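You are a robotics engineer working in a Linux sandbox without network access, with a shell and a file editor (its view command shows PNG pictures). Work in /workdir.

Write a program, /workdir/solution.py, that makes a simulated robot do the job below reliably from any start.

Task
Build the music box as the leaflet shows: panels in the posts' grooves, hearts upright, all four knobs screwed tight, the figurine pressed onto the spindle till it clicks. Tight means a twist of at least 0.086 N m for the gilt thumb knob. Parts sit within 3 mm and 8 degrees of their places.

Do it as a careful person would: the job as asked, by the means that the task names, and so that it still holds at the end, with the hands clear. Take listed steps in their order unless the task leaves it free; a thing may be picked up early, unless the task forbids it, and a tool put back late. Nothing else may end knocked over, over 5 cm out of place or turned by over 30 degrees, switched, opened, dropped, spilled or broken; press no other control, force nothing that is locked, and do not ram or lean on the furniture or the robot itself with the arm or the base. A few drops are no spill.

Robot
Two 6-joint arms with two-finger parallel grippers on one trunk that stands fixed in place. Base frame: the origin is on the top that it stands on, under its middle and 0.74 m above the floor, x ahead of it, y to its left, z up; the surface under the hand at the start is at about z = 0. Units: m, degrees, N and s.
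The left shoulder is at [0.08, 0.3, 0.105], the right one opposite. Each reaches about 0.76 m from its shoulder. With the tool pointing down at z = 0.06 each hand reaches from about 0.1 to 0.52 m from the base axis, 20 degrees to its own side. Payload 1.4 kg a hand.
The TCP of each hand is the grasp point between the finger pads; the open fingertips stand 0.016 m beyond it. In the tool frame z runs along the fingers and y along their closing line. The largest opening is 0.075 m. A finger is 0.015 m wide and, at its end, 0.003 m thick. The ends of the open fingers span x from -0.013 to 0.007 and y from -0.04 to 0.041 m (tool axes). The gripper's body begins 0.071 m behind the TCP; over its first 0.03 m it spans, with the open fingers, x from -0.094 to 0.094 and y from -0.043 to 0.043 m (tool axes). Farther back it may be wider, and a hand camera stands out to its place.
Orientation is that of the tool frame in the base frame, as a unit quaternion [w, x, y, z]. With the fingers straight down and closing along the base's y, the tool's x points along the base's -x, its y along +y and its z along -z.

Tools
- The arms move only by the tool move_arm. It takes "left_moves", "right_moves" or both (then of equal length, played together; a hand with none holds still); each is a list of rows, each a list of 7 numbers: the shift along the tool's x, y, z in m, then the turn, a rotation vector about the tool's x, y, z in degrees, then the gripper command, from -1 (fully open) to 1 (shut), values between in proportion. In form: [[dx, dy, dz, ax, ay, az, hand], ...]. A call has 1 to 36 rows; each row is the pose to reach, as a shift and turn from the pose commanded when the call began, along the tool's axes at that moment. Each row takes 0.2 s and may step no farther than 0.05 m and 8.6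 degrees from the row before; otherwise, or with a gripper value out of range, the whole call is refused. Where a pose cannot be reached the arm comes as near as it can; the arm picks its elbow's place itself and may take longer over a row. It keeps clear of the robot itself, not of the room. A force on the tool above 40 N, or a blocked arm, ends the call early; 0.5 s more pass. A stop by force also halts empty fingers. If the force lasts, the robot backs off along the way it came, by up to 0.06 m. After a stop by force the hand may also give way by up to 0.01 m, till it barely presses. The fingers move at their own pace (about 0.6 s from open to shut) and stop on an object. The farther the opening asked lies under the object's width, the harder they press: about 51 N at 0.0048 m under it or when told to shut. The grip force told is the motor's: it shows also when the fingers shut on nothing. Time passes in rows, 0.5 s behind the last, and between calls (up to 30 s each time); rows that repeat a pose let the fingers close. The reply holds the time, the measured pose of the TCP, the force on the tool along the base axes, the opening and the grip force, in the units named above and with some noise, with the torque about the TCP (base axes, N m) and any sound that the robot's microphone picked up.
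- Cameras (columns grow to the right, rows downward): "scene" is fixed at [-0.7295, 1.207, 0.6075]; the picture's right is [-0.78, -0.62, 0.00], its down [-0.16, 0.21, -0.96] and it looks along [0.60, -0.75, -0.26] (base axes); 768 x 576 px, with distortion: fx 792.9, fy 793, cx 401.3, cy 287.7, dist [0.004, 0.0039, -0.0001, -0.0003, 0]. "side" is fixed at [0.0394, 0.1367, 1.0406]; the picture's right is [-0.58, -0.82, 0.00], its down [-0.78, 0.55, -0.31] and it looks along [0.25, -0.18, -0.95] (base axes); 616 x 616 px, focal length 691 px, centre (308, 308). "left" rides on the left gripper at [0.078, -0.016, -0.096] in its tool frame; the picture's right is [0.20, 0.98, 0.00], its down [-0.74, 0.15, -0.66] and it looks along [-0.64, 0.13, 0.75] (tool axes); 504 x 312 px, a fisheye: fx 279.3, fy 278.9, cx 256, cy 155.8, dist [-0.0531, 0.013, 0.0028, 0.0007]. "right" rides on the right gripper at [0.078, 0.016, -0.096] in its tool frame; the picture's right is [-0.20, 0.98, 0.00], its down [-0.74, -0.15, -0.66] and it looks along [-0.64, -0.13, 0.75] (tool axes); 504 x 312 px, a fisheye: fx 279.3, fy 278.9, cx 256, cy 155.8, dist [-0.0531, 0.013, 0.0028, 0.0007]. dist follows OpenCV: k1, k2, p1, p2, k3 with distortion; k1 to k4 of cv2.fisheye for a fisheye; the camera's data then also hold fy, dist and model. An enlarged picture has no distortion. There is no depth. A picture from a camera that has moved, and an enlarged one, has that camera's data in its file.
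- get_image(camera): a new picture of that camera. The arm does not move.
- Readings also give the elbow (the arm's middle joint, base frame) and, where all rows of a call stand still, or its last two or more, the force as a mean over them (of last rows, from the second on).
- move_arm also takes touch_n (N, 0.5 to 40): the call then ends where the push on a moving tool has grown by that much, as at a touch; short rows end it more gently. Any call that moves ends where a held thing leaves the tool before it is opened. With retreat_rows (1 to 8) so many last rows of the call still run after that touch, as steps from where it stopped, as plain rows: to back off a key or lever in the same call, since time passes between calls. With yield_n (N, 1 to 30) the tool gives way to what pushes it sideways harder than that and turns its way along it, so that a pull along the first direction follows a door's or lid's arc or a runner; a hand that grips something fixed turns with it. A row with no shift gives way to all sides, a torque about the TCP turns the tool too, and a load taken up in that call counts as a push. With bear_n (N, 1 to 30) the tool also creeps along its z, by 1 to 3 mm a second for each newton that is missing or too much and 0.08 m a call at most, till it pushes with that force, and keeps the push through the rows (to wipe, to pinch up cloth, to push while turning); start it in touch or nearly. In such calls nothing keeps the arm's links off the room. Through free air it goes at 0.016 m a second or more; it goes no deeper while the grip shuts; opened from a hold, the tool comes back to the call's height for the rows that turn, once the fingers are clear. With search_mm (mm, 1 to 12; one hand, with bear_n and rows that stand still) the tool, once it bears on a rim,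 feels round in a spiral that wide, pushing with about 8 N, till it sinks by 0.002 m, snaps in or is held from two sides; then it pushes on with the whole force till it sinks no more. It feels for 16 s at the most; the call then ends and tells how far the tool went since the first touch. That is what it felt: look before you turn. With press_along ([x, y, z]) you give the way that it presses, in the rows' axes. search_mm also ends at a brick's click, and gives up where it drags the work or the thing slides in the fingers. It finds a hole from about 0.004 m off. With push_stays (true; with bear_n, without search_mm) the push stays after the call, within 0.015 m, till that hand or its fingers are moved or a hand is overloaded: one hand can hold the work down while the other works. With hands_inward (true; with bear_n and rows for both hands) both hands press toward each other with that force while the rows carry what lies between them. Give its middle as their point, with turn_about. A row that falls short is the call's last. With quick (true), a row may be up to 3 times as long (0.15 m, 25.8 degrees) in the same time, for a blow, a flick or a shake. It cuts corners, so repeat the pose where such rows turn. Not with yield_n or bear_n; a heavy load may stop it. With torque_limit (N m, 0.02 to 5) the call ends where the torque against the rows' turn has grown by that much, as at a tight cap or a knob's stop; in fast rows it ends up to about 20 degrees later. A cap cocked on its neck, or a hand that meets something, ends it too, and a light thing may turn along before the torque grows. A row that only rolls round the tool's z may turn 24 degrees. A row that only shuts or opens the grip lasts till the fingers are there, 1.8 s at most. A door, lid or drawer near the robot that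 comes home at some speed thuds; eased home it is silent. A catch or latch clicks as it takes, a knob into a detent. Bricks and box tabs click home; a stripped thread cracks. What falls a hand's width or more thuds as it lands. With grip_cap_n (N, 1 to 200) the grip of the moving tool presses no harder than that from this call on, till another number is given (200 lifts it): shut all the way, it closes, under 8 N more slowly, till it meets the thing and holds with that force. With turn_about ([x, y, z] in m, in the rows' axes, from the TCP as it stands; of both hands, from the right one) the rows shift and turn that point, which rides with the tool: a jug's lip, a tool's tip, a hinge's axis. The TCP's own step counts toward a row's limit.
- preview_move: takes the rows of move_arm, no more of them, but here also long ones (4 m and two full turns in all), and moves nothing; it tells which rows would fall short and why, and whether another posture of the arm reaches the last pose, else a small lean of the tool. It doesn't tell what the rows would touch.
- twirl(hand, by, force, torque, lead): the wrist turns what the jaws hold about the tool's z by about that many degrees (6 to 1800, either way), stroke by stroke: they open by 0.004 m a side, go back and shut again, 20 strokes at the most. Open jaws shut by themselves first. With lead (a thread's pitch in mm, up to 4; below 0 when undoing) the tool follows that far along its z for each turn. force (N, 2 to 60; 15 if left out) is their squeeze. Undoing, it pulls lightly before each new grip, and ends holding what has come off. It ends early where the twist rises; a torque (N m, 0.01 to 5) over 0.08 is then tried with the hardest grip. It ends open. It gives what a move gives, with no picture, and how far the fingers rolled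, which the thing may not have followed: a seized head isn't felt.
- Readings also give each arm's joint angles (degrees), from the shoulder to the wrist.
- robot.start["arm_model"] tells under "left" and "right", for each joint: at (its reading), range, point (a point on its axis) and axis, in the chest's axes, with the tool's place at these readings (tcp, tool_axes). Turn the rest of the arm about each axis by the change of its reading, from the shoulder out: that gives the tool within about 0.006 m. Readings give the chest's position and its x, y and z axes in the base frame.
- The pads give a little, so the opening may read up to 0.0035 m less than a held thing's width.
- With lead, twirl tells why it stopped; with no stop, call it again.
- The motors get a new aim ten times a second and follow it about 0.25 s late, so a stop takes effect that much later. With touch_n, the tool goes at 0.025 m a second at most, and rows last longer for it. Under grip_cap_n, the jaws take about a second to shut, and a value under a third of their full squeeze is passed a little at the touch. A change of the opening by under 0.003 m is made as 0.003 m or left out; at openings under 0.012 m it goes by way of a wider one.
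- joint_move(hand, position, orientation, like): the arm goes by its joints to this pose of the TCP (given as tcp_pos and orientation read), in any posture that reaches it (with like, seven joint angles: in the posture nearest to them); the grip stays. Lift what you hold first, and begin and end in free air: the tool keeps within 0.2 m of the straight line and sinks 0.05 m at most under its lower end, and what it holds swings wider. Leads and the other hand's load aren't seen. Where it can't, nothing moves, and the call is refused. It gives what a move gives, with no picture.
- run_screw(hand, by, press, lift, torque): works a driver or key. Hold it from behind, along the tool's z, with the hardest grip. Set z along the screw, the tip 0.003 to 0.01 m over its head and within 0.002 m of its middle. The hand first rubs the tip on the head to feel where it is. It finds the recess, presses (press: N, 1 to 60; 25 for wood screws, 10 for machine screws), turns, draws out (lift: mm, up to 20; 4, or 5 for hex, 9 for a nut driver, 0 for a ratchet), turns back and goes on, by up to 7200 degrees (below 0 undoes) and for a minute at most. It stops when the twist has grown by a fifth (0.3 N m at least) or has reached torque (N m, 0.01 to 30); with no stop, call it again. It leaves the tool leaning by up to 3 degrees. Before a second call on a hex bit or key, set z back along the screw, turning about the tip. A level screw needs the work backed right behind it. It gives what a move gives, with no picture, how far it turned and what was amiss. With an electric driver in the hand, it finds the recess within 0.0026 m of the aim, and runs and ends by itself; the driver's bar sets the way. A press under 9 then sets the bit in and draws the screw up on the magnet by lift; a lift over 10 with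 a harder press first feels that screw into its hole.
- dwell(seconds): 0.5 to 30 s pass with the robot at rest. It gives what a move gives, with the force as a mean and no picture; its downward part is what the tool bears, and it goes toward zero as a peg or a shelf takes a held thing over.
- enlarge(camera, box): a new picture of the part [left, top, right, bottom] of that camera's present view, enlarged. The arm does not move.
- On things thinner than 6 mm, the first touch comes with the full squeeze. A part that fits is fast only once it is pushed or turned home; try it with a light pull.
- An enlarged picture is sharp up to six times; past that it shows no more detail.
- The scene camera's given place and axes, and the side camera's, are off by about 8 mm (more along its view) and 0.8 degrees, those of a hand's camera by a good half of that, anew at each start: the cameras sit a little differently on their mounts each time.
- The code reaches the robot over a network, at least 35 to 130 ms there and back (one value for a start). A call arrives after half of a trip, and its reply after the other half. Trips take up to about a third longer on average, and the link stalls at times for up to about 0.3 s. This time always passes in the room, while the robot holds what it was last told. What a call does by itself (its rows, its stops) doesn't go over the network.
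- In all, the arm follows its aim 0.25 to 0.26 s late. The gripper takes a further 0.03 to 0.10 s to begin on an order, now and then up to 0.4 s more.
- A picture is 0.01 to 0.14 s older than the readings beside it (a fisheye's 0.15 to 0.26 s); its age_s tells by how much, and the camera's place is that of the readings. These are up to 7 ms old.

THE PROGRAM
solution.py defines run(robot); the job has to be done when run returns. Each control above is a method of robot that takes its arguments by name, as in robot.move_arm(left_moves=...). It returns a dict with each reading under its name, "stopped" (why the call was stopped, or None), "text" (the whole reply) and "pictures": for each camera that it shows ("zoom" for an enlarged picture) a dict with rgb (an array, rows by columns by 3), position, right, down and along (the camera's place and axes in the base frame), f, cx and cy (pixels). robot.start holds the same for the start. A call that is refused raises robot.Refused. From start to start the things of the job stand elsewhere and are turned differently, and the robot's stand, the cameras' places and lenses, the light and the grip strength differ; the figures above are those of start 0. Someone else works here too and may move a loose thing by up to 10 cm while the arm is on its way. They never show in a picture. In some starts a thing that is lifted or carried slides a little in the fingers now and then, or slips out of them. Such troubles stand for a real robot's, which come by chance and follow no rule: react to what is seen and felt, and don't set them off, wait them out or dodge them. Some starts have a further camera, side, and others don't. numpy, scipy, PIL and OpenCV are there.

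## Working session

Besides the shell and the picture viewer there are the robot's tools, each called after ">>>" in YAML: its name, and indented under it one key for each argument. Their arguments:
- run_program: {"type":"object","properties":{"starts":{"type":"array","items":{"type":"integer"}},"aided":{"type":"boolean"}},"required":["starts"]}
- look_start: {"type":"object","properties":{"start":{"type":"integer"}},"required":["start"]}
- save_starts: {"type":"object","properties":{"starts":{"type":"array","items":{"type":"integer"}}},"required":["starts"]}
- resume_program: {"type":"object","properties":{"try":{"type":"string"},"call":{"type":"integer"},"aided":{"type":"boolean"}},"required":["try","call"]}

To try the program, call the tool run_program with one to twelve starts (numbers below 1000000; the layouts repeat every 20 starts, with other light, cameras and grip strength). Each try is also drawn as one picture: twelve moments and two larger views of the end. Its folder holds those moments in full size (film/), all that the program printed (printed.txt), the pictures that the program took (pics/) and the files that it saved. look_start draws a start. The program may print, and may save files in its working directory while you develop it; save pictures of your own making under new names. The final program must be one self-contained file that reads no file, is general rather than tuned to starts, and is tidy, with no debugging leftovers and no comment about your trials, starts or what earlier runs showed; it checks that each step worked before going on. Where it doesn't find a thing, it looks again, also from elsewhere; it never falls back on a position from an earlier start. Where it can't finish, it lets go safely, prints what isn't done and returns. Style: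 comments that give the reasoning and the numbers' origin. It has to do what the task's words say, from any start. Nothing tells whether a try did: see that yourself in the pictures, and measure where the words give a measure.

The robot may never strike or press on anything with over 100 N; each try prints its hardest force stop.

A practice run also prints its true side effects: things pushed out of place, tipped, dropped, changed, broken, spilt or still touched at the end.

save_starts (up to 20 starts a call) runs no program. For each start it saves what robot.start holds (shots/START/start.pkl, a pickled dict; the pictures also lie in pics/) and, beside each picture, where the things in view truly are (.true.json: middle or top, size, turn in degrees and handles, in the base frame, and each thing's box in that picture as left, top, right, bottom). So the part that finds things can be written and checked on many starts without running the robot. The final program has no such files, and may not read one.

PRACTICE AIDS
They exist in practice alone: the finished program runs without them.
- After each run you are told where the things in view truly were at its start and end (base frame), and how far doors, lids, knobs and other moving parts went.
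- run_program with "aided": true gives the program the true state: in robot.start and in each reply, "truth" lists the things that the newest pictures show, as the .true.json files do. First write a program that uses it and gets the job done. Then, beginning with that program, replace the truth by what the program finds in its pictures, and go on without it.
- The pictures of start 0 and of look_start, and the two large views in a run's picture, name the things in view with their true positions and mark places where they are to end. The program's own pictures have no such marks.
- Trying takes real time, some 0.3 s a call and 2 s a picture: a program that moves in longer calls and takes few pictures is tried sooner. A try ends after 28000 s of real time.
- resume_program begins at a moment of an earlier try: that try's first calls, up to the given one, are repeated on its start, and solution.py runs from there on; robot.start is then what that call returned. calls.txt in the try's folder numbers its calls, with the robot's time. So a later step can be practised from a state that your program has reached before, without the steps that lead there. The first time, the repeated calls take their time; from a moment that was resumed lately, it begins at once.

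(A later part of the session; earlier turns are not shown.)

```bash
cd /workdir; sed -n 15,112p src/c_arm.py; cat src/d_shape.py
```

```text
# scatters (it sticks and slips), half its backlash, and the wrist's extra lag in seconds.
FRICTION = np.array([0.28, 1.05, 0.8, 0.62, 0.64, 0.62]) * DEG
SCATTER = np.array([0.06, 0.16, 0.26, 0.19, 0.09, 0.14]) * DEG
BACKLASH = np.array([0.12, 0, 0, 0.04, 0.08, 0.08]) * DEG
EXTRA_LAG = np.array([0, 0, 0, 0.12, 0.12, 0.12])
STIFFNESS = np.array([80, 80, 80, 10, 10, 10])  # N m per radian of lead
# What is calibrated at each start, with its standard deviation: the base's place and turn, the
# joints' zeros, their sag under the hand's weight, their scale, and the camera's mount.
UNKNOWNS = np.r_[0.15, 0.15, 6 * MM, 1 * DEG, 1 * DEG, 8 * DEG, 0, np.full(5, 2.5 * DEG),
                 np.array([0, 2, 3, 3, 6, 10]) * DEG, np.full(6, 0.4 * DEG), spread(4 * MM, 0.6 * DEG)]
BASE, ZERO, SAG, SCALE, MOUNT = slice(0, 6), slice(6, 12), slice(12, 18), slice(18, 24), slice(24, 30)
MID_POSTURE = np.array([0, 20, 80, 50, 90, 0]) * DEG
DOWN = np.diag([-1.0, 1, -1, 1])  # fingers down, closing along y


def links(side, q):
    """The six links' frames and the tool's, from the foot of the first joint."""
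    steps = [spin(2, side * q[..., 0], (0, 0, 0.105)), spin(1, q[..., 1], (0.02, 0, 0)),
             spin(1, q[..., 2], (0, 0, UPPER_ARM)), spin(1, q[..., 3], FOREARM),
             spin(0, side * (q[..., 4] - np.pi / 2), (0, 0, WRIST)), spin(2, side * q[..., 5]),
             pose(p=HAND)]
    return list(itertools.accumulate(steps, np.matmul))


def joint_axes(side, frames):
    return np.stack([f[..., :3, a] * s for f, a, s in
                     zip(frames, (2, 1, 1, 1, 0, 2), (side, 1, 1, 1, side, side))], -2)


def jacobian(side, frames, point):
    """Rows: how the point shifts and the tool turns with each joint."""
    axes = joint_axes(side, frames)
    arms = point[..., None, :] - np.stack([f[..., :3, 3] for f in frames[:6]], -2)
    return np.concatenate([np.cross(axes, arms), axes], -1)


def joints_for(side, T):
    """Closed-form joint angles for a tool pose; a pose out of reach gives a straight elbow."""
    wrist = T[..., :3, 3] - T[..., :3, :3] @ HAND
    heading = np.arctan2(wrist[..., 1], wrist[..., 0])
    M = spin(2, -heading) @ T
    pitch = np.arctan2(M[..., 0, 2], M[..., 2, 2])
    x = norm(wrist[..., :2]) - 0.02 - WRIST * np.sin(pitch)
    z = wrist[..., 2] - 0.105 - WRIST * np.cos(pitch)
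    length = norm(FOREARM)
    bend = np.arccos(np.clip((x * x + z * z - UPPER_ARM ** 2 - length ** 2) / (2 * UPPER_ARM * length), -1, 1))
    shoulder = np.arctan2(x, z) - np.arctan2(length * np.sin(bend), UPPER_ARM + length * np.cos(bend))
    elbow = bend - np.arctan2(FOREARM[0], FOREARM[2])
    return np.stack([side * heading, shoulder, elbow, (pitch - shoulder - elbow + np.pi) % (2 * np.pi) - np.pi,
                     np.pi / 2 - side * np.arcsin(np.clip(M[..., 1, 2], -1, 1)),
                     side * np.arctan2(M[..., 1, 0], M[..., 1, 1])], -1)


def room_to_self(q):
    """How much nearer the hand may come to its own base and upper arm. According to preview_move,
    the robot holds it back where a finger's root or tip, or the camera, is within 0.1 m of their axes."""
    frames = links(1, q * (0, 1, 1, 1, 1, 1))
    points = apply(frames[6], np.array([(-88, 60, -62), (-88, -60, -62), (78, 0, -96), (0, 15, 10), (0, -15, 10)]) * MM)
    shoulder, elbow = frames[1][..., None, :3, 3], frames[2][..., None, :3, 3]
    distances = []
    for limb in (-shoulder, elbow - shoulder):
        share = np.clip(((points - shoulder) * limb).sum(-1) / (limb * limb).sum(-1), 0, 1)
        distances.append(norm(points - shoulder - share[..., None] * limb).min(-1))
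    return np.minimum(*distances) - 0.1


def slack(q, straightest=WORKING_ELBOW):
    """The least angle by which a joint may still turn; a millimetre of room to itself counts as a degree."""
    spare = np.minimum(np.minimum(q - LOW, HIGH - q).min(-1), q[..., 2] - straightest)
    folded = (spare > 0) & (q[..., 2] > 100 * DEG)
    spare = np.array(spare)
    spare[folded] = np.minimum(spare[folded], room_to_self(q[folded]) / MM * DEG)
    return spare


def swung(q, height):
    """The posture in which the shoulder alone has raised the hand by about this height."""
    reach = np.maximum(norm(links(1, q)[6][..., :2, 3]), 0.3)
    return q - np.multiply.outer(height / reach, np.eye(6)[1])


def eased_shares(seconds):
    """The shares of a way that are done after each row, with a gentle start and stop."""
    steps = np.ones(int(seconds / ROW_TIME) + 1)
    steps = np.convolve(steps, (1, 2, 1)) if len(steps) > 2 else steps
    return np.cumsum(steps) / steps.sum()


def camera_pose(picture):
    R = np.array([picture['right'], picture['down'], picture['along']], float).T
    return pose(Rotation.from_matrix(R).as_matrix(), picture['position'])


class Arm:
    """One arm: calibrates itself from its pictures and moves to true world poses."""

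    def __init__(self, robot, name):
        self.robot, self.name = robot, name

# ---------------------------------------------------------------------------------------------
# Shapes. A solid is a stack of rings (in mm) with a colour; a shape is a few solids.

GREEN, BRASS, CREAM, BEIGE, PINK, RED, DARK, OTHER = range(8)


def oblong(x, y, corner=0.0):
    """A rectangle's outline with rounded corners, anticlockwise."""
    a = (np.arange(4)[:, None] + np.linspace(0, 1, 6 if corner else 1)) * np.pi / 2
    middles = np.array([[1, 1], [-1, 1], [-1, -1], [1, -1]]) * (x / 2 - corner, y / 2 - corner)
    return (middles[:, None] + corner * np.stack([np.cos(a), np.sin(a)], -1)).reshape(-1, 2)


def prism(outline, low, high, chamfer=0.0, at=(0, 0)):
    outline = np.asarray(outline, float)
    n = unit(np.roll(outline, -1, 0) - outline) @ np.array([[0, -1], [1, 0]])
    before = np.roll(n, 1, 0)
    inner = outline - chamfer * (n + before) / (1 + (n * before).sum(1, keepdims=True))
    layers = [(inner, low), (outline, low + chamfer), (outline, high - chamfer), (inner, high)]
    return np.array([np.c_[ring + at, np.full(len(ring), z)] for ring, z in layers[::1 if chamfer else 3]])


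def lathe(*profile, at=(0, 0), sides=32):
    """A round solid from (radius, z) or (radius along x, radius along y, z), bottom first."""
    a = np.arange(sides) * 2 * np.pi / sides
    return np.array([np.c_[p[0] * np.cos(a) + at[0], p[-2] * np.sin(a) + at[1], np.full(sides, p[-1])]
                     for p in profile])


def hole(radius, z, at=(0, 0)):
    """A hole's mouth, as a flat disc just clear of the face that it lies in."""
    return lathe((radius, z - 0.03), (radius, z + 0.03), at=at, sides=16)


class Shape:
    """Faces for hiding, points on edges for fitting, and points on faces for colour and room."""

    def __init__(self, *solids, spacing=2.0):
        self.solids = [rings * MM for _, rings in solids]
        faces, edges = [], []
        for (colour, _), rings in zip(solids, self.solids):
            ends = [np.broadcast_to(r.mean(0), r[None].shape) for r in (rings[0], rings[-1])]
            a = np.concatenate([ends[0], rings, ends[1]])
            b = np.roll(a, -1, 1)
            quads = np.stack([a[:-1], b[:-1], b[1:], a[1:]], 2)
            n = np.cross(quads[:, :, 2] - quads[:, :, 0], quads[:, :, 3] - quads[:, :, 1])
            n[[0, -1]] = n[[0, -1]].sum(1, keepdims=True)
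            n = unit(n)
            faces.append((quads.reshape(-1, 4, 3), n.reshape(-1, 3), np.full(n.size // 3, colour)))
            edges.append(np.stack([a[1:-1], b[1:-1], n[:-1], n[1:]], 2).reshape(-1, 4, 3))
            edges.append(np.stack([a[1:-2], a[2:-1], n[1:-1], np.roll(n, 1, 1)[1:-1]], 2).reshape(-1, 4, 3))
        self.quads, self.normals, colours = (np.concatenate(part) for part in zip(*faces))
        self.corners = np.concatenate([rings.reshape(-1, 3) for rings in self.solids])
        self.middle = (self.corners.min(0) + self.corners.max(0)) / 2
        self.radius = norm(self.corners - self.middle).max()

        edges = np.concatenate(edges)
        edges = edges[norm(edges[:, 1] - edges[:, 0]) > 0.2 * MM]
        count = np.ceil(norm(edges[:, 1] - edges[:, 0]) / (spacing * MM)).astype(int)
        share = np.concatenate([(np.arange(c) + 0.5) / c for c in count])[:, None]
        start, end, self.left, self.right = np.moveaxis(np.repeat(edges, count, 0), 1, 0)
        self.edge, self.run = start + share * (end - start), (end - start) / np.repeat(count, count)[:, None]
        self.sharp = (self.left * self.right).sum(1) < np.cos(40 * DEG)

        bend = np.cumsum(norm(self.run) * norm(self.left - self.right))
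        self.outer = np.searchsorted(bend, (np.arange(70) + 0.5) / 70 * bend[-1])  # likely on the outline

        # Evenly by area, at low-discrepancy places within the faces.
        q = self.quads
        area = np.cumsum(norm(np.cross(q[:, 2] - q[:, 0], q[:, 3] - q[:, 1])))
        k = np.arange(400) + 0.5
        face = np.searchsorted(area, k * 0.6180340 % 1 * area[-1])
        s, t = (k * 0.7548777 % 1)[:, None], (k * 0.5698403 % 1)[:, None]
        q = q[face]
        t = np.where(norm(q[:, 1:2] - q[:, :1]) < 1e-9, t ** 0.5, t)
        t = np.where(norm(q[:, 3:] - q[:, 2:3]) < 1e-9, t ** 2, t)
        self.skin = (1 - t) * ((1 - s) * q[:, 0] + s * q[:, 1]) + t * ((1 - s) * q[:, 3] + s * q[:, 2])
        self.skin_normal, self.skin_colour = self.normals[face], colours[face]

    def hides(self, T, eye, points, slack=0.4 * MM):
        """Which world points this shape, at pose T, hides from the eye."""
        back = inv(T)
        eye, points = apply(back, eye[None])[0], apply(back, points)
        rays, to_middle = points - eye, self.middle - eye
        length = norm(rays)
        near = (norm(np.cross(rays, to_middle)) < self.radius * length) & (length > norm(to_middle) - self.radius)
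        hidden = np.zeros(len(points), bool)
        if near.any():
            quads = self.quads - eye
            offset = (quads[:, 0] * self.normals).sum(1)
            quads, normals, offset = quads[offset < 0], self.normals[offset < 0], offset[offset < 0]
            rays = rays[near].astype(np.float32)
            behind = rays @ normals.T.astype(np.float32) < offset - slack
            for k in range(4):
                behind &= rays @ np.cross(quads[:, k], quads[:, k - 1]).T.astype(np.float32) >= 0
            hidden[near] = behind.any(1)
        return hidden


def unhidden(view, points, things):
    """Which points the view shows, given (shape, pose) pairs that may stand in the way."""
    shown = view.inside(view.project(points), 3)
    for shape, T in things:
        shown[shown] = ~shape.hides(T, view.eye, points[shown])
    return shown


def edge_matches(view, shape, T, others, reach):
    """For the edge points that the view shows: their places on the shape, their weights, the
    lines' normals in the picture, and the picture's edges within `reach` across each line."""
    to_eye = apply(inv(T), view.eye[None])[0] - shape.edge
    left, right = (shape.left * to_eye).sum(1) > 0, (shape.right * to_eye).sum(1) > 0
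    # Outlines count fully; creases may show no contrast, and count less.
    kind = (left != right) + 0.4 * (left & right & shape.sharp)
    index = np.flatnonzero(kind)
    index = index[unhidden(view, apply(T, shape.edge[index]), [(shape, T), *others])]
    uv = view.project(apply(T, shape.edge[index]))
    run = view.project(apply(T, shape.edge[index] + shape.run[index])) - uv
    along = unit(run)
    across = along @ np.array([[0, 1], [-1, 0]])
    scale = view.f / max(norm(apply(T, shape.middle[None])[0] - view.eye), 0.05)
    half = int(np.clip(reach * scale + 3, 4, 45))
    steps = np.arange(-half - 1, half + 2)
    line = uv[:, None] + across[:, None] * steps[:, None]
    gx, gy = sample(view.slope[0], line), sample(view.slope[1], line)
    normal = norm(gx * across[:, None, :1] + gy * across[:, None, 1:])
    skew = norm(gx * along[:, None, :1] + gy * along[:, None, 1:])
    a, b, c = normal[:, :-2], normal[:, 1:-1], normal[:, 2:]
    place = steps[1:-1] + np.clip(0.5 * (c - a) / np.maximum(2 * b - a - c, 1e-6), -0.5, 0.5)
    strength = np.maximum(b - 1.5 * skew[:, 1:-1], 0) * (b >= a) * (b > c) * sample(view.gain, line[:, 1:-1])
    place += (uv * across).sum(1, keepdims=True)
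    return shape.edge[index], kind[index] * norm(run), across, place, strength ** 2 / (1 + strength ** 2), scale


def fit(shape, T, views, doubt, reach=None):
    """Moves a shape till its edges lie on the edges in the views, each given with the things that
    may hide it there. `doubt` is the covariance of the prior pose, about the shape's middle.
    Gives the pose and the share of the shown edges that were found."""
    centred = pose(p=shape.middle)
    prior = T = T @ centred
    stay = np.linalg.inv(doubt)
    reach = reach or 2 * np.sqrt(np.diag(doubt)[:3].max())
    for width in np.geomspace(max(reach, 0.6 * MM), 0.5 * MM, 2 + int(np.log2(max(reach / MM, 1)))):
        matches = [edge_matches(view, shape, T @ inv(centred), others, 1.5 * width) for view, others in views]
        for blur in width * np.array([0.6, 0.5, 0.4, 0.3]):
            H, pull, found, shown = stay.copy(), stay @ gap(T, prior), 0, 0
            for (view, _), (points, weight, across, place, strength, scale) in zip(views, matches):
                world = apply(T, points - shape.middle)
                uv, depth = view.project(world), (world - view.eye) @ view.T[:3, 2]
                off = place - (uv * across).sum(1, keepdims=True)
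                sigma = max(blur * scale, 0.7)
                likely = strength * np.exp(-0.5 * (off / sigma) ** 2)
                total = likely.sum(1)
                sure = total / (total + 0.15)
                plane = np.c_[across * view.f, -((uv - view.centre) * across).sum(1)] @ view.T[:3, :3].T
                J = np.c_[plane, np.cross(world - T[:3, 3], plane)] / depth[:, None]
                # Some 12 pixels of edge count as one measurement; the model is good to 0.15 mm.
                w = weight * sure / 12 / (0.5 * sigma ** 2 + (0.15 * MM * scale) ** 2)
                H += J.T @ (J * w[:, None])
                pull += J.T @ (w * (likely * off).sum(1) / np.maximum(total, 1e-9))
                near = strength * np.exp(-0.5 * (off / max(0.3 * MM * scale, 0.9)) ** 2)
                found, shown = found + weight @ near.max(1), shown + weight.sum()
            T = nudged(T, np.linalg.solve(H, pull))
    return T @ inv(centred), found / (shown + 20)
```

```bash
cd /workdir; cat src/e_parts.py src/f_room.py
```

```text
# ---------------------------------------------------------------------------------------------
# The kit. All sizes are in mm and were measured in close pictures against the board's grid.
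# A part's frame lies in the middle of its underside, with z up as it is built in.

CORNERS = np.array([[1, 1], [1, -1], [-1, -1], [-1, 1]])
RODS = CORNERS * (36, 48)
FLOOR, ROD_TOP, PIN_TOP = 31, 91.2, 40.2
POST_FOOT = FLOOR - 3  # the posts stand in shallow pockets
DECK_FOOT = POST_FOOT + 50
SPINDLE_TOP = FLOOR + 71


def grips(width, centre, beyond, leans, headings=(0, 180), cost=0.0, axes=pose()):
    """Tool poses on a part. The jaws close across `centre`, and the fingertips reach `beyond` it.
    The tool leans about the closing line; at lean 0 it comes down the z of `axes`. `cost` counts
    against using the grip in the box."""
    heading, lean = np.array(list(itertools.product(headings, leans))).T * DEG
    T = axes @ spin(2, heading, np.array(centre) * MM) @ spin(1, lean) @ DOWN @ pose(p=(0, 0, (beyond - 16) * MM))
    return T, np.full(len(T), width * MM), np.full(len(T), cost)


def every(step, end=180):
    return np.arange(-end, min(end + 1, 180), step)


class Kind:
    """A kind of part: its shape, its telling colour, the orientations in which it rests, the
    turns about its middle after which it looks much the same, or is the same, and its grips."""

    def __init__(self, name, shape, colour, rests, lookalikes, holds, twin=None):
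        self.name, self.shape, self.colour = name, shape, colour
        self.telling = shape.skin[shape.skin_colour == colour]
        self.round = len(lookalikes) == 1
        centred = pose(p=shape.middle)
        self.lookalikes = centred @ np.array(lookalikes) @ inv(centred)
        self.twins = centred @ np.array([pose()] if twin is None else [pose(), twin]) @ inv(centred)
        self.rests = [self.grounded(R) for R in rests]
        self.stable = np.array([self.grounded(R @ turn @ twin) for R in rests
                                for turn in self.lookalikes for twin in self.twins])
        self.grips, self.widths, self.costs = (np.concatenate(part) for part in zip(*holds))

    def grounded(self, T):
        """The pose shifted till the part's middle is over the origin and it touches z = 0."""
        return moved(T, -np.r_[apply(T, self.shape.middle[None])[0, :2], apply(T, self.shape.corners)[:, 2].min()])

    def nearest_rest(self, T):
        return self.stable[(self.stable[:, 2, :3] @ T[2, :3]).argmax()]


HALF_TURN = spin(2, np.pi)


def lying(tilt, rolls):
    return list(spin(1, tilt * DEG) @ spin(2, np.array(rolls) * DEG))


def panel(name, length, *stand):
    # The edges are bare wood; the heart is printed on both faces, point down, on a cream disc.
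    a = np.arange(24) * np.pi / 12
    heart = np.c_[11.4 * np.sin(-a) ** 3, 24.2 + 9.5 * np.cos(a) - 3 * np.cos(2 * a) - 2 * np.cos(3 * a)]
    marks = [(colour, rings[..., [0, 2, 1]] * (1, -1, 1)) for y in (-1, 1) for colour, rings in
             ((OTHER, lathe((16.2, y * 2.03 - 0.02), (16.2, y * 2.03 + 0.02), at=(0, 23.4), sides=24)),
              (RED, prism(heart, y * 2.08 - 0.02, y * 2.08 + 0.02)))]
    shape = Shape((PINK, prism(oblong(length, 4), 0, 46)), *marks, *stand)
    shape.skin_colour[abs(shape.skin_normal[:, 1]) < 0.5] = OTHER
    if stand:
        return Kind(name, shape, RED, [pose()], [pose()], [grips(4, (0, 0, 36), 8, [0])])
    # One that has fallen flat is pinched by its edges, with the fingertips just over the board, and
    # stood on its foot or, being too long for the jaws, first on its end.
    edgewise = [(46, length / 2, spin(1, side * 90 * DEG, (0, 0, 23 * MM))) for side in (1, -1)] + [(length, 46, pose())]
    pinches = [grips(width, (0, 0, top - 8), beyond, (lean, -lean), (90, 270), np.inf, axes)
               for width, top, axes in edgewise if width < 70 for lean, beyond in ((50, -3.4), (90, 1.3))]
    return Kind(name, shape, RED, [pose(), spin(0, 90 * DEG), spin(1, 90 * DEG)], [pose(), spin(1, np.pi)],
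                [grips(4, (0, 0, 38), 7, every(7.5, 45)), *pinches], HALF_TURN)


QUARTERS = (0, 90, 180, 270)
MOVEMENT = Kind('movement', Shape(
    (BRASS, prism(oblong(60, 38, 3.6), 0, 3.9, 0.4)), *[(OTHER, hole(2.6, 3.9, (x, 0))) for x in (-25.2, 25.2)],
    (BRASS, lathe((13, 3.9), (13, 22.1), (12.1, 23))), (OTHER, lathe((2.5, 23), (2.5, 70), (1.5, 71), sides=16)),
    (DARK, prism(oblong(6.2, 29.6), 3.9, 15.9, at=(16.6, 0))), (OTHER, prism(oblong(6.2, 29.6), 3.9, 15.9, at=(-16.6, 0)))),
    BRASS, [pose()], lying(0, (0, 180)), [grips(26, (0, 0, 16), 6, every(7.5, 30))])
POST = Kind('post', Shape(
    (GREEN, prism([(-10, -10), (10, -10), (10, -2.35), (5.5, -2.35), (5.5, 2.35), (10, 2.35), (10, 10), (2.35, 10),
                   (2.35, 5.5), (-2.35, 5.5), (-2.35, 10), (-10, 10)], 0, 50, 0.7)),
    (OTHER, hole(3, 50)), (OTHER, hole(3, 0))),
    GREEN, [pose(), *lying(90, [0])], lying(0, QUARTERS),
    [grips(20, (0, 0, z), 7, np.array(leans), QUARTERS) for z, leans in
     ((34, every(10, 80)), (25, (-90, 90)), (16, 180 + every(10, 80)))], pose(rot(np.pi * unit(EX + EY))))
LONG_PANEL, SHORT_PANEL = panel('long panel', 84), panel('short panel', 60)
DECK = Kind('deck', Shape(
    (CREAM, prism(oblong(126, 102, 8), 0, 5, 0.6)), *[(OTHER, hole(3.1, 5, at[::-1])) for at in RODS],
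    (CREAM, lathe((21.9, 5), (21.9, 15.7), (21.1, 16.5))), (OTHER, hole(3.9, 16.5)), spacing=3),
    CREAM, [pose()], lying(0, (0, 90)), [grips(43.8, (0, 0, 11), 3, every(7.5, 30), every(15))], HALF_TURN)
KNOB = Kind('knob', Shape((BRASS, lathe((7, 0), (7, 7), (9.5, 7.05), (9.9, 7.5), (9.9, 16), (8.3, 18), (5.4, 19.3), (2, 20)))),
            BRASS, [pose(), *lying(90, [0]), *lying(180, [0])], [pose()],
            # At a lean of -15 degrees the wrist's middle is over the knob, so mainly the wrist turns it;
            # -25 reaches farther. The other grips stand up a knob that has fallen over.
            [grips(19.8, (0, 0, 11.5), 5, [-15, -25], [0]),
             grips(19.8, (0, 0, 11.5), 4, [-142, -90, -52, 52, 90, 142], cost=np.inf)])
FIGURINE = Kind('figurine', Shape(
    (PINK, lathe((19.2, 0), (20, 0.8), (20, 10.2), (19.2, 11))), (OTHER, hole(2.8, 0)),
    (BEIGE, lathe((16.4, 11), (16.6, 15), (15.2, 21), (13, 27), (9.7, 32), (8.2, 6.2, 34), (7.9, 6.2, 39), (9.4, 6.9, 45),
                  (11.8, 7.5, 51), (12.8, 6.4, 56), (10.7, 5, 59.5), (5.6, 4, 61), (4, 3.5, 63), sides=24))),
    PINK, [pose(), *lying(100, [0])], lying(0, (0, 45, 90, 135)),
    [grips(40, (0, 0, 6), 3.5, every(7.5, 15), every(15)),
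     grips(40, (0, 0, 8), 2.5, [side * lean for side in (1, -1) for lean in (55, 60, 65, 75, 85, 100, 115)], every(15), 0.5)], HALF_TURN)

PLINTH = Shape(
    (CREAM, prism(oblong(108.8, 132.8, 7.2), 18, 25.4)), (CREAM, prism(oblong(105.6, 129.6, 6.2), 25.4, FLOOR, 0.6)),
    *[(BRASS, lathe((2.4, FLOOR), (2.4, ROD_TOP - 1.3), (1.5, ROD_TOP), at=at, sides=12)) for at in RODS],
    *[(BRASS, lathe((1.9, FLOOR), (1.9, PIN_TOP - 1.4), (0.8, PIN_TOP), at=(0, y), sides=12)) for y in (-25, 25)],
    *[(CREAM, prism(oblong(21.2, 21.2), FLOOR, FLOOR + 0.03, at=at)) for at in RODS],
    *[(OTHER, prism(oblong(9, 111.3), 18, 26, at=(x, 0))) for x in (-59.2, 59.2)],
    *[(OTHER, prism(oblong(87.7, 9), 18, 26, at=(0, y))) for y in (-71.2, 71.2)], spacing=3)
STAND_SOLID = OTHER, prism(oblong(110, 22), -0.4, 10.6)
STAND = Shape(STAND_SOLID, spacing=4)
IN_STAND = {LONG_PANEL: panel('long panel', 84, STAND_SOLID), SHORT_PANEL: panel('short panel', 60, STAND_SOLID)}
LEAFLET_FOOT, LEAFLET_HALF = 0.178, 0.21  # an A3 sheet that leans back by 30 degrees, behind the board

# A finger's sections: z, x from and to, and its inner and outer face from the jaw's opening.
FINGER = np.array([(-66, -88, 7, 3.4, 27), (-56, -84, 7, 3.4, 26), (-48, -66, 7, 2.9, 22), (-38, -55, 7, 2.4, 17),
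                   (-26, -43.7, 7, 1.7, 13), (-12, -30.6, 6.6, 1, 8), (-4, -24, 6.6, 0.5, 5.8), (15.5, -5.5, 6.3, -0.5, 2.9)])


@functools.lru_cache(None)
def finger_shape(opening_mm):
    """Both fingers, 0.7 mm stouter than they are: what lies next to their outline is not used."""
    half = opening_mm / 2
    return Shape(*[(DARK, np.array([[(x, y, z + 0.7) for x, y in ((x1 + 0.7, y1), (x0 - 0.7, y1), (x0 - 0.7, y0), (x1 + 0.7, y0))]
                                    for z, x0, x1, inner, outer in FINGER
                                    for y0, y1 in [sorted((side * (half + inner - 0.7), side * (half + outer + 0.7)))]]))
                   for side in (1, -1)], spacing=50)


@functools.lru_cache(None)
def hand_points(opening_mm):
    """Points on the fingers, on the body with the camera (the data sheet's box), and on the wrist."""
    points = []
    for z in (16, 12, 7, 1, -6, -14, -23, -33, -44, -56):
        x0, x1, inner, outer = (np.interp(z, FINGER[:, 0], FINGER[:, k]) for k in range(1, 5))
        points += itertools.product(np.linspace(x0, x1, int((x1 - x0) / (6 if z > -20 else 12)) + 2),
                                    np.outer((1, -1), opening_mm / 2 + np.array([inner, outer])).ravel(), [z])
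    points += itertools.product(np.linspace(-94, 94, 15), np.linspace(-43, 43, 7), [-68])
    points += itertools.product((-94, -44, 0, 50, 100), (-45, 0, 45), (-100, -125))
    points += [(-44 + 42 * np.cos(a), 42 * np.sin(a), z) for a in every(45) * DEG for z in (-160, -200, -250)]
    return np.array(points) * MM

# ---------------------------------------------------------------------------------------------
# Room to move. Everything is approached from above, so a map of heights is enough.

CELL = 2 * MM
MAP_ORIGIN, MAP_SIZE = np.array([-0.5, -0.9]), np.array([500, 900])
MAP_X, MAP_Y = (MAP_ORIGIN[k] + (np.arange(MAP_SIZE[k]) + 0.5) * CELL for k in (0, 1))
CLOSE, WIDE = 2 * MM, 14 * MM  # margins: where the fingers work, and on the way
SAFE_HEIGHT = 85 * MM  # over a post or the figurine that stands on the board


def ground(p):
    return np.where((abs(p[..., :2]) < MAT_HALF).all(-1), MAT_Z, 0.0)


class Room:
    def __init__(self, heights, things):
        self.heights = heights.copy()
        for shape, T in things:
            for rings in shape.solids:
                corners = apply(T, rings.reshape(-1, 3))
                cells = np.int32(((corners[:, :2] - MAP_ORIGIN) / CELL - 0.5)[:, ::-1] * 16)
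                x, y, w, h = cv2.boundingRect(cells // 16)
                patch = self.heights[max(y, 0):y + h + 1, max(x, 0):x + w + 1]
                top = np.zeros_like(patch)
                if patch.size:
                    cv2.fillConvexPoly(top, cv2.convexHull(cells - np.int32([max(x, 0), max(y, 0)]) * 16),
                                       float(corners[:, 2].max()), cv2.LINE_8, 4)
                np.maximum(patch, top, out=patch)
        self.grown = {}

    def clearance(self, points, margin):
        """The points' heights above whatever lies within `margin` of them sideways."""
        if margin not in self.grown:
            size = 2 * int(round(margin / CELL)) + 1
            self.grown[margin] = cv2.dilate(self.heights, cv2.getStructuringElement(cv2.MORPH_ELLIPSE, (size, size)))
        cell = np.clip(((points[..., :2] - MAP_ORIGIN) / CELL).astype(int), 0, MAP_SIZE - 1)
        return points[..., 2] - self.grown[margin][cell[..., 0], cell[..., 1]]

    def spare(self, T, points, margin):
        """Per tool pose: by how much all points clear the margin; below zero they do not."""
        return self.clearance(apply(T, points), margin).min(-1) - 0.6 * margin


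def route(arm, goal, room, points, rng):
    """Joint angles to pass on the way to `goal`, or None: the straight way if it has room, else
    the best of some hundred ways over two raised or random postures."""
    start = arm.link
    ends = arm.frames(np.array([start, goal]))[6]
    # An end may lie within a margin; the way then has to leave it within the first centimetres.
    inside = np.minimum(room.spare(ends, points, CLOSE), 0) - 0.5 * MM
    folded = min(room_to_self(start), 0) - 5 * MM
    travel = np.array([1, 1, 1, 0.7, 0.6, 0.4])

    def cost(way):
        way = np.array([start, *way])
        lengths = abs(np.diff(way, axis=0) * travel).max(1)
        q = np.vstack([np.linspace(a, b, int(n / (1.2 * DEG)) + 2) for a, b, n in zip(way, way[1:], lengths)])
        T = arm.frames(q)[6]
        floor = (inside * (norm(T[:, None, :3, 3] - ends[:, :3, 3]) < 0.05)).min(1)
        if (room_to_self(q[::4]).min() < folded
                or any((room.spare(T[::n], points, CLOSE) < floor[::n]).any() for n in (4, 1))):
            return np.inf, np.inf
        # A loose part may have been moved since it was seen, so low flight counts as cramped too.
        under_way = norm(T[:, None, :2, 3] - ends[:, :2, 3]).min(1) > 0.04
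        low = np.clip((SAFE_HEIGHT - apply(T, points)[..., 2].min(1)) / 0.05, 0, 1) * under_way
        cramped = np.clip(-room.spare(T, points, WIDE) / WIDE, 0, 1).sum() + 0.5 * low.sum()
        return lengths.sum() + 0.25 * cramped, cramped

    best, (least, cramped) = [goal], cost([goal])
    for k in range(400):
        if cramped < 0.5 or (k > 60 and np.isfinite(least)):
            break
        rise = rng.uniform(0, 0.09, 2)
        raised = arm.solve(moved(ends, np.c_[rng.normal(0, k * 0.2 * MM, (2, 2)), rise]))
        raised = np.where(raised[:, 2:3] < WORKING_ELBOW, swung(np.array([start, goal]), rise), raised)
        raised += rng.normal(0, min(k, 150) * 0.1 * DEG, (2, 6)) * (k % 2)
        way = [*np.clip(raised, LOW + 2 * DEG, HIGH - 2 * DEG), goal]
        if min(q[2] for q in way) > PASSING_ELBOW and (trial := cost(way))[0] < least:
            best, (least, cramped) = way, trial
    return best if np.isfinite(least) else None


def viewpoints(arm, point, distance, room, points, rng, avoid=(), steep=55 * DEG):
    """Postures, the best first, in which the camera sees a point from about this distance and
    elevation, clear of the fingers and from another side than the eyes in `avoid`."""
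    n = 6000
    outward = np.arctan2(*(point - arm.x[:3])[1::-1])
    R = (spin(2, outward + rng.normal(0, 0.3, n)) @ spin(1, -rng.uniform(-25, 55, n) * DEG)
         @ spin(0, rng.normal(0, 0.2, n)) @ spin(2, rng.uniform(-125, 125, n) * DEG) @ DOWN)
    # The fingertips show near the picture's middle; the part above them is free.
    ray = unit(np.c_[rng.uniform(-0.25, 0.25, n), rng.uniform(-0.55, -0.25, n), np.ones(n)])
    reach = distance * rng.uniform(0.85, 1.6, n)
    camera = arm.camera_on_tool()
    T = pose(p=point - apply(R, apply(camera, ray * reach[:, None])[:, None])[:, 0]) @ R
    q = arm.solve(T)
    back = unit((T @ camera)[:, :3, 3] - point)
    cost = (2 * abs(np.log(reach / distance)) + abs(np.arcsin(back[:, 2]) - steep) * 1.5
            + 0.4 * abs(q - arm.link).max(1))
    for eye in avoid:
        cost += 3 * np.maximum(45 * DEG - angle_between(back, eye - point), 0)
    order = np.argsort(cost)
    order = order[slack(q[order]) > 4 * DEG][:1200]
    sight = point + back[order, None] * np.linspace(0.02, 0.8 * distance, 30)[:, None]
    cost = cost[order] + 1.5 * (room.clearance(sight, CLOSE).min(1, initial=1) < 0)
    cost[room.spare(T[order], points, WIDE) < 0] = np.inf
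    return [q[order[k]] for k in np.argsort(cost)[:8] if np.isfinite(cost[k])]
```

```bash
cd /workdir; cat src/g_find.py
```

```text
# ---------------------------------------------------------------------------------------------
# Finding parts: colour proposes poses, and edges fix and confirm them.

SURE, LIKELY, DOUBTFUL = 0.45, 0.36, 0.25  # a well seen part scores 0.45 to 0.7, lookalikes in the clutter less


def tints(view):
    """Per pixel, how well it suits each colour. Colours are taken relative to the board's blue,
    which removes the camera's cast; `rosy` does not change between warm and cool light."""
    if view.tints is None:
        r, g, b = np.moveaxis(np.log(view.soft + 2) - view.board_colour, -1, 0)
        yellow = g - b
        rosy = r - g - yellow / 2

        def over(x, limit, ramp):
            return np.clip((x - limit) / ramp + 0.5, 0, 1)

        # Shadows are lit by the wooden table, so cream and green turn yellower where they are dark.
        shade = np.clip(0.3 - g, 0, 1)
        warm = over(yellow, 0.14, 0.1)
        view.tints = warm * 0.25 + 0.75 * np.float32([
            over(-rosy, -0.045, 0.05) * over(yellow, 0.22, 0.1) * over(0.15 * shade - yellow, -0.62, 0.2),
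            over(-rosy, -0.09, 0.06) * over(yellow, 0.55, 0.25),
            over(rosy, 0.04, 0.04) * over(-rosy, -0.2, 0.06) * warm * over(0.2 * shade - yellow, -0.31, 0.1)
            * over(g, -0.6, 0.4),
            over(rosy, 0.09, 0.05) * over(-rosy, -0.26, 0.06) * warm * over(-yellow, -0.6, 0.15),
            over(rosy, 0.19, 0.08), over(rosy, 0.72, 0.25), over(-g, 0.45, 0.6),
            0.3 + 0.7 * warm * over(g, -0.6, 0.6)])
    return view.tints


def fingers_in(view):
    return finger_shape(round(view.width / MM)), view.tool


def clear_of_fingers(view):
    if view.clear is None:
        shape, T = fingers_in(view)
        view.clear = np.ones(view.blue.shape, np.float32)
        for quad in view.project(apply(T, shape.quads)):
            cv2.fillConvexPoly(view.clear, np.int32(np.clip(quad, -4000, 4000)), 0)
    return view.clear


def nearness(view, points):
    """A view's say about points: it falls off with their distance."""
    return np.clip((0.42 - norm(points - view.eye)) / 0.15, 0, 1)


def colour_score(shape, T, views, count=70):
    """Per pose, the share of the shape's facing surface that shows its colour."""
    points, normals = apply(T, shape.skin[:count]), shape.skin_normal[:count] @ np.swapaxes(T[..., :3, :3], -1, -2)
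    good = total = 0
    for view, others in views:
        uv = view.project(points)
        weight = np.maximum((unit(view.eye - points) * normals).sum(-1), 0) * nearness(view, points)
        weight = weight * sample(clear_of_fingers(view), uv)
        if others:
            weight = weight * unhidden(view, points, others)
        for colour in set(shape.skin_colour[:count]):
            mine = shape.skin_colour[:count] == colour
            good = good + (weight[..., mine] * sample(tints(view)[colour], uv[..., mine, :])).sum(-1)
        total = total + weight.sum(-1)
    return good / (total + 0.015 * count)


def spill(shape, T, views, colour):
    """Per pose, how much of a colour shows just outside the shape's outline."""
    k = shape.outer
    R = np.swapaxes(T[..., :3, :3], -1, -2)
    points, left, right = apply(T, shape.edge[k]), shape.left[k] @ R, shape.right[k] @ R
    seen = total = 0
    for view, _ in views:
        ray = unit(view.eye - points)
        out = unit(np.cross(ray, shape.run[k] @ R))
        uv = view.project(points + out * np.sign((out * (left + right)).sum(-1, keepdims=True)) * 0.12 * shape.radius)
        weight = ((ray * left).sum(-1) * (ray * right).sum(-1) < 0) * sample(clear_of_fingers(view), uv)
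        seen, total = seen + (weight * sample(tints(view)[colour], uv)).sum(-1), total + weight.sum(-1)
    return seen / (total + 1)


def showing(views, point, things, most=4):
    """The views that show a point best, each with the things that may hide it."""
    def merit(view):
        uv = view.project(point + 12 * MM * np.vstack([np.eye(3), -np.eye(3)]))
        return sample(clear_of_fingers(view), uv).mean() * nearness(view, point) * view.f / norm(point - view.eye)

    close = [(shape, T) for shape, T in things if norm(apply(T, shape.middle[None])[0] - point) < shape.radius + 0.15]
    return [(view, [fingers_in(view), *close]) for view in sorted(views, key=merit)[::-1][:most] if merit(view) > 0]


def groove_turns(T, views):
    """By how many quarter turns a post's grooves lie otherwise than at the pose T. A groove's edges
    are faint, but along the middle of its face, and as a notch in the ends, the brightness differs
    by a fifth or more from that on both sides; on a plain face it does so by 3 % at most."""
    across = np.linspace(-7.5, 7.5, 21)
    middle, sides = abs(across) < 2.7, abs(across) > 3.7
    faces = [(EX, 10, np.linspace(4, 46, 16), 1), (EZ, np.linspace(6.5, 8.8, 4), 50, 0.6), (-EZ, np.linspace(6.5, 8.8, 4), 0, 0.6)]
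    grooved = np.zeros(4)
    for (view, others), (k, turned), (normal, x, z, weight) in itertools.product(views, enumerate(T @ POST.lookalikes), faces):
        strips = apply(turned, np.stack(np.broadcast_arrays(np.c_[x], across, np.c_[z]), -1) * MM)
        shown = unhidden(view, strips, others).all(1)
        if shown.any() and unit(view.eye - strips.mean((0, 1))) @ turned[:3, :3] @ normal > 0.1:
            profile = sample(view.light, view.project(strips[shown])).mean(0)
            profile = profile - np.polyval(np.polyfit(across[sides], profile[sides], 1), across)
            contrast = np.sqrt(np.mean(profile[middle] ** 2)) - np.sqrt(np.mean(profile[sides] ** 2))
            grooved[k] += weight * shown.mean() * np.clip(contrast / 0.1 - 1, -1, 1)
    return int(np.argmax(grooved + np.roll(grooved, -1) + (0.5, 0, 0, 0)))


def comb_turns(T, views):
    """The same for a movement's comb. It mirrors its surroundings and may be as dark as the block
    opposite, but its teeth, 2 mm apart, make its top three times as rough or more."""
    top = np.stack(np.broadcast_arrays(np.c_[np.linspace(-18, -15.3, 4)], np.arange(-13, 13.1, 0.25), 15.9), -1) * MM
    toothed = np.zeros(2)
    for (view, others), (k, turned) in itertools.product(views, enumerate(T @ MOVEMENT.lookalikes)):
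        strips = apply(turned, top)
        shown = unhidden(view, strips, [(MOVEMENT.shape, T), *others]).all(0)
        shown = shown[:-8] & shown[4:-4] & shown[8:]
        if shown.any():
            profile = sample(view.light, view.project(strips)).mean(0)
            roughness = np.median(abs(profile[:-8] - 2 * profile[4:-4] + profile[8:])[shown])
            resolved = np.clip(view.f / norm(view.eye - T[:3, 3]) * MM - 1, 0, 1)  # from 1 to 2 pixels per mm
            toothed[k] += shown.mean() * np.clip(roughness / 0.15 - 1, -resolved, 1)
    return 2 * (toothed[1] > toothed[0] + 0.1)


def button_turns(T, views):
    """The same for the figurine's four buttons. They make the middle of its front redder than the
    sides by 30 % or more; on its back that is 6 % at most."""
    z = np.arange(37, 50.6, 0.5)
    front = np.stack(np.broadcast_arrays(np.c_[np.linspace(-5, 5, 21)], np.interp(z, (39, 51), (7, 8.3)), z), -1) * MM
    buttoned = np.zeros(2)
    for (view, others), (k, turned) in itertools.product(views, enumerate(T @ FIGURINE.twins)):
        strips = apply(turned, front)
        facing = unit(view.eye - strips.mean((0, 1))) @ turned[:3, 1] > 0.3
        if facing and unhidden(view, strips, [(FIGURINE.shape, T), *others]).mean() > 0.75:
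            r, g, _ = np.log(sample(view.soft, view.project(strips)) + 4).mean(1).T
            buttoned[k] += np.clip(((r - g)[4:-4].max() - np.median(r - g)) / 0.14 - 1, -1, 1)
    return 2 * (buttoned[1] > buttoned[0] + 0.3)


FINE_MARKS = {POST: groove_turns, MOVEMENT: comb_turns, FIGURINE: button_turns}


def confirm(kind, T, views, doubt, reach=None):
    """Fits a pose and scores it by edges and colour together, from 0 to 1."""
    T, edges = fit(kind.shape, T, views, doubt, reach)
    if kind in FINE_MARKS and edges > DOUBTFUL and (turns := FINE_MARKS[kind](T, views)):
        T, edges = fit(kind.shape, T @ spin(2, turns * 90 * DEG), views, doubt, 1.5 * MM)
    own = [(view, [(kind.shape, T), *others]) for view, others in views]
    return edges * colour_score(kind.shape, T, own, 200), T


def laid_flat(kind, T):
    """The pose nearest to T in which the part rests flat on the board or table."""
    middle = apply(T, kind.shape.middle[None])[0]
    R = rot(np.cross(T[:3, :3] @ kind.nearest_rest(T)[2, :3], EZ)) @ T[:3, :3]
    return moved(kind.grounded(pose(R)), np.r_[middle[:2], ground(middle)])


def best_fit(kind, T, views, doubt, turned=True):
    """Fits a loose part that is within `doubt` mm of T: resting flat, as most do, and free to lean.
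    It may also try the turns that change the part's looks only a little: they tell its front."""
    flat, results = laid_flat(kind, T), []
    if norm(apply(flat, kind.shape.corners) - apply(T, kind.shape.corners)).max() < 9 * MM:
        covariance = in_axes(np.eye(3), (doubt, doubt, 0.4), (0.7, 0.7, 3 * doubt))
        score, found = confirm(kind, flat, views, covariance)
        results.append((score + 0.04, found, covariance))
    covariance = in_axes(np.eye(3), [doubt] * 3, [3 * doubt] * 3)
    results.append((*confirm(kind, T, views, covariance), covariance))
    _, T, covariance = max(results, key=lambda result: result[0])
    turns = kind.lookalikes if turned and kind not in (POST, MOVEMENT) else kind.lookalikes[:1]
    results = [confirm(kind, T @ turn, views, covariance, 1.5 * MM) for turn in turns]
    score, T = max(results, key=lambda result: result[0] + 0.02 * (result is results[0]))
    # One picture leaves the distance in doubt, but nothing lies below the table.
    corners = apply(T, kind.shape.corners)
    return score, moved(T, max(ground(corners).min() - corners[:, 2].min() - 1 * MM, 0) * EZ)


def spots(kind, views, things, floor, around, radius):
    """Places, the likeliest first, where the views agree on a patch of a kind's colour."""
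    step = 4 * MM
    x, y = np.meshgrid(np.arange(-0.32, 0.24, step), np.arange(-0.66, 0.52, step), indexing='ij')
    size = np.sort(np.ptp(kind.telling, axis=0))[1]
    places = np.stack([x, y, -floor.clearance(np.stack([x, y, 0 * x], -1), 0)], -1)
    votes = 0
    for height in {round(apply(R, kind.telling)[:, 2].mean(), 3) for R in kind.rests}:
        points = places + height * EZ
        good = total = 0
        for view in views:
            uv = view.project(points)
            weight = nearness(view, points) * sample(clear_of_fingers(view), uv)
            good, total = good + weight * np.maximum(sample(tints(view)[kind.colour], uv) - 0.25, 0), total + weight
        agreed = good / (total + 0.2)
        patch, surround = (cv2.GaussianBlur(agreed, (0, 0), k * size / step) for k in (0.2, 0.8))
        votes = np.maximum(votes, patch - surround)
    if around is not None:
        votes *= np.hypot(x - around[0], y - around[1]) < radius
    votes *= (x < LEAFLET_FOOT) | (abs(y) > LEAFLET_HALF + 0.04)
    while votes.max() > 0.04:
        best = np.unravel_index(votes.argmax(), votes.shape)
        spot = places[best] + 0.015 * EZ
        if not covered(spot, things):
            yield spot
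        votes *= np.hypot(x - x[best], y - y[best]) > 0.7 * size


def guesses(kind, spot, views, room, rng):
    """Per way of resting, the poses near a spot that suit the colours best. A random search that
    lets each pose down on what lies under it, so parts may also lean on an edge."""
    shape, size = kind.shape, np.ptp(kind.telling, axis=0).max() / 2
    touch = np.vstack([shape.corners[::len(shape.corners) // 60 + 1], shape.skin[:60]])
    views = [(view, []) for view, _ in views[:3]]
    upright = [R for R in kind.rests if R[2, 2] > 0.9]
    for rests in (upright, [R for R in kind.rests if R[2, 2] <= 0.9]):
        if not rests:
            continue
        T = spin(2, rng.uniform(-np.pi, np.pi, 500), spot) @ np.array(rests)[rng.integers(len(rests), size=500)]
        T = moved(T, rng.normal(0, 0.5 * size, (500, 3)))
        for scale in (1, 0.6, 0.4, 0.25, 0.15):
            T = moved(T, -room.clearance(apply(T, touch), 0).min(1)[:, None] * EZ)
            astray = norm(apply(T, kind.telling).mean(1)[:, :2] - spot[:2]) > size + 6 * MM
            best = T[np.argsort(astray + 0.5 * spill(shape, T, views, kind.colour) - colour_score(shape, T, views))[:25]]
            T = np.repeat(best, 10, 0)
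            step = rng.normal(size=(250, 6)) * spread(0.4 * size, 25 * DEG) * scale
            step[:, 3:5] *= (rng.random((250, 1)) < 0.3) * (rests is not upright)
            step[::10] = 0
            T = nudged(T @ pose(p=shape.middle), step) @ pose(p=-shape.middle)
        yield best[0]
        apart = norm(apply(best, shape.corners[::7]) - apply(best[0], shape.corners[::7])).max(1)
        if len(kind.lookalikes) > 1 or kind.colour == RED:
            yield best[np.argmax(apart > 0.5 * shape.radius)]


def covered(point, things):
    """Whether a point lies in the box of a known part, which then is what was seen there."""
    return any((abs(apply(inv(T), point[None]) - shape.middle) < np.ptp(shape.corners, axis=0) / 2 + 2 * MM).all()
               for shape, T in things if shape not in (PLINTH, STAND, DECK.shape))


def search(family, count, views, things, room, rng, around=None, radius=None):
    """Up to `count` parts that are not among the things yet, as (score, pose, kind). The kinds of
    a family look so much alike that only the last fit tells them apart."""
    things, sure, unsure, first = list(things), [], [], family[0]

    def new(T):
        afloat = abs(room.clearance(apply(T, first.shape.corners), 0).min()) > 12 * MM
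        return not afloat and not covered(apply(T, first.shape.middle[None])[0], things)

    # The guesses are random, so the likeliest spots that are left get further chances.
    rounds = [itertools.islice(spots(first, views, things, room, around, radius), n) for n in (2 * count + 24, 6, 4, 4, 3, 3)]
    for spot in itertools.chain(*rounds):
        seen = showing(views, spot, things)
        rough = [confirm(first, T, seen, np.diag(spread(3 * MM, 12 * DEG) ** 2), 0.2 * first.shape.radius)
                 for T in guesses(first, spot, seen, room, rng) if new(T) and colour_score(first.shape, T, seen) > 0.45]
        if rough:
            T = max(rough, key=lambda result: result[0])[1]
            seen = showing(views, apply(T, first.shape.middle[None])[0], things)
            found = score, T, kind = max(((*best_fit(kind, T, seen, 2), kind) for kind in family),
                                         key=lambda result: result[0])
            if score > SURE and new(T):
                sure.append(found)
                things.append((kind.shape, T))
            elif score > DOUBTFUL:
                unsure.append(found)
        if len(sure) == count:
            break
    for score, T, kind in sorted(unsure, key=lambda result: -result[0]):
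        if len(sure) < count and new(T):
            sure.append((score, T, kind))
            things.append((kind.shape, T))
    return sure
```

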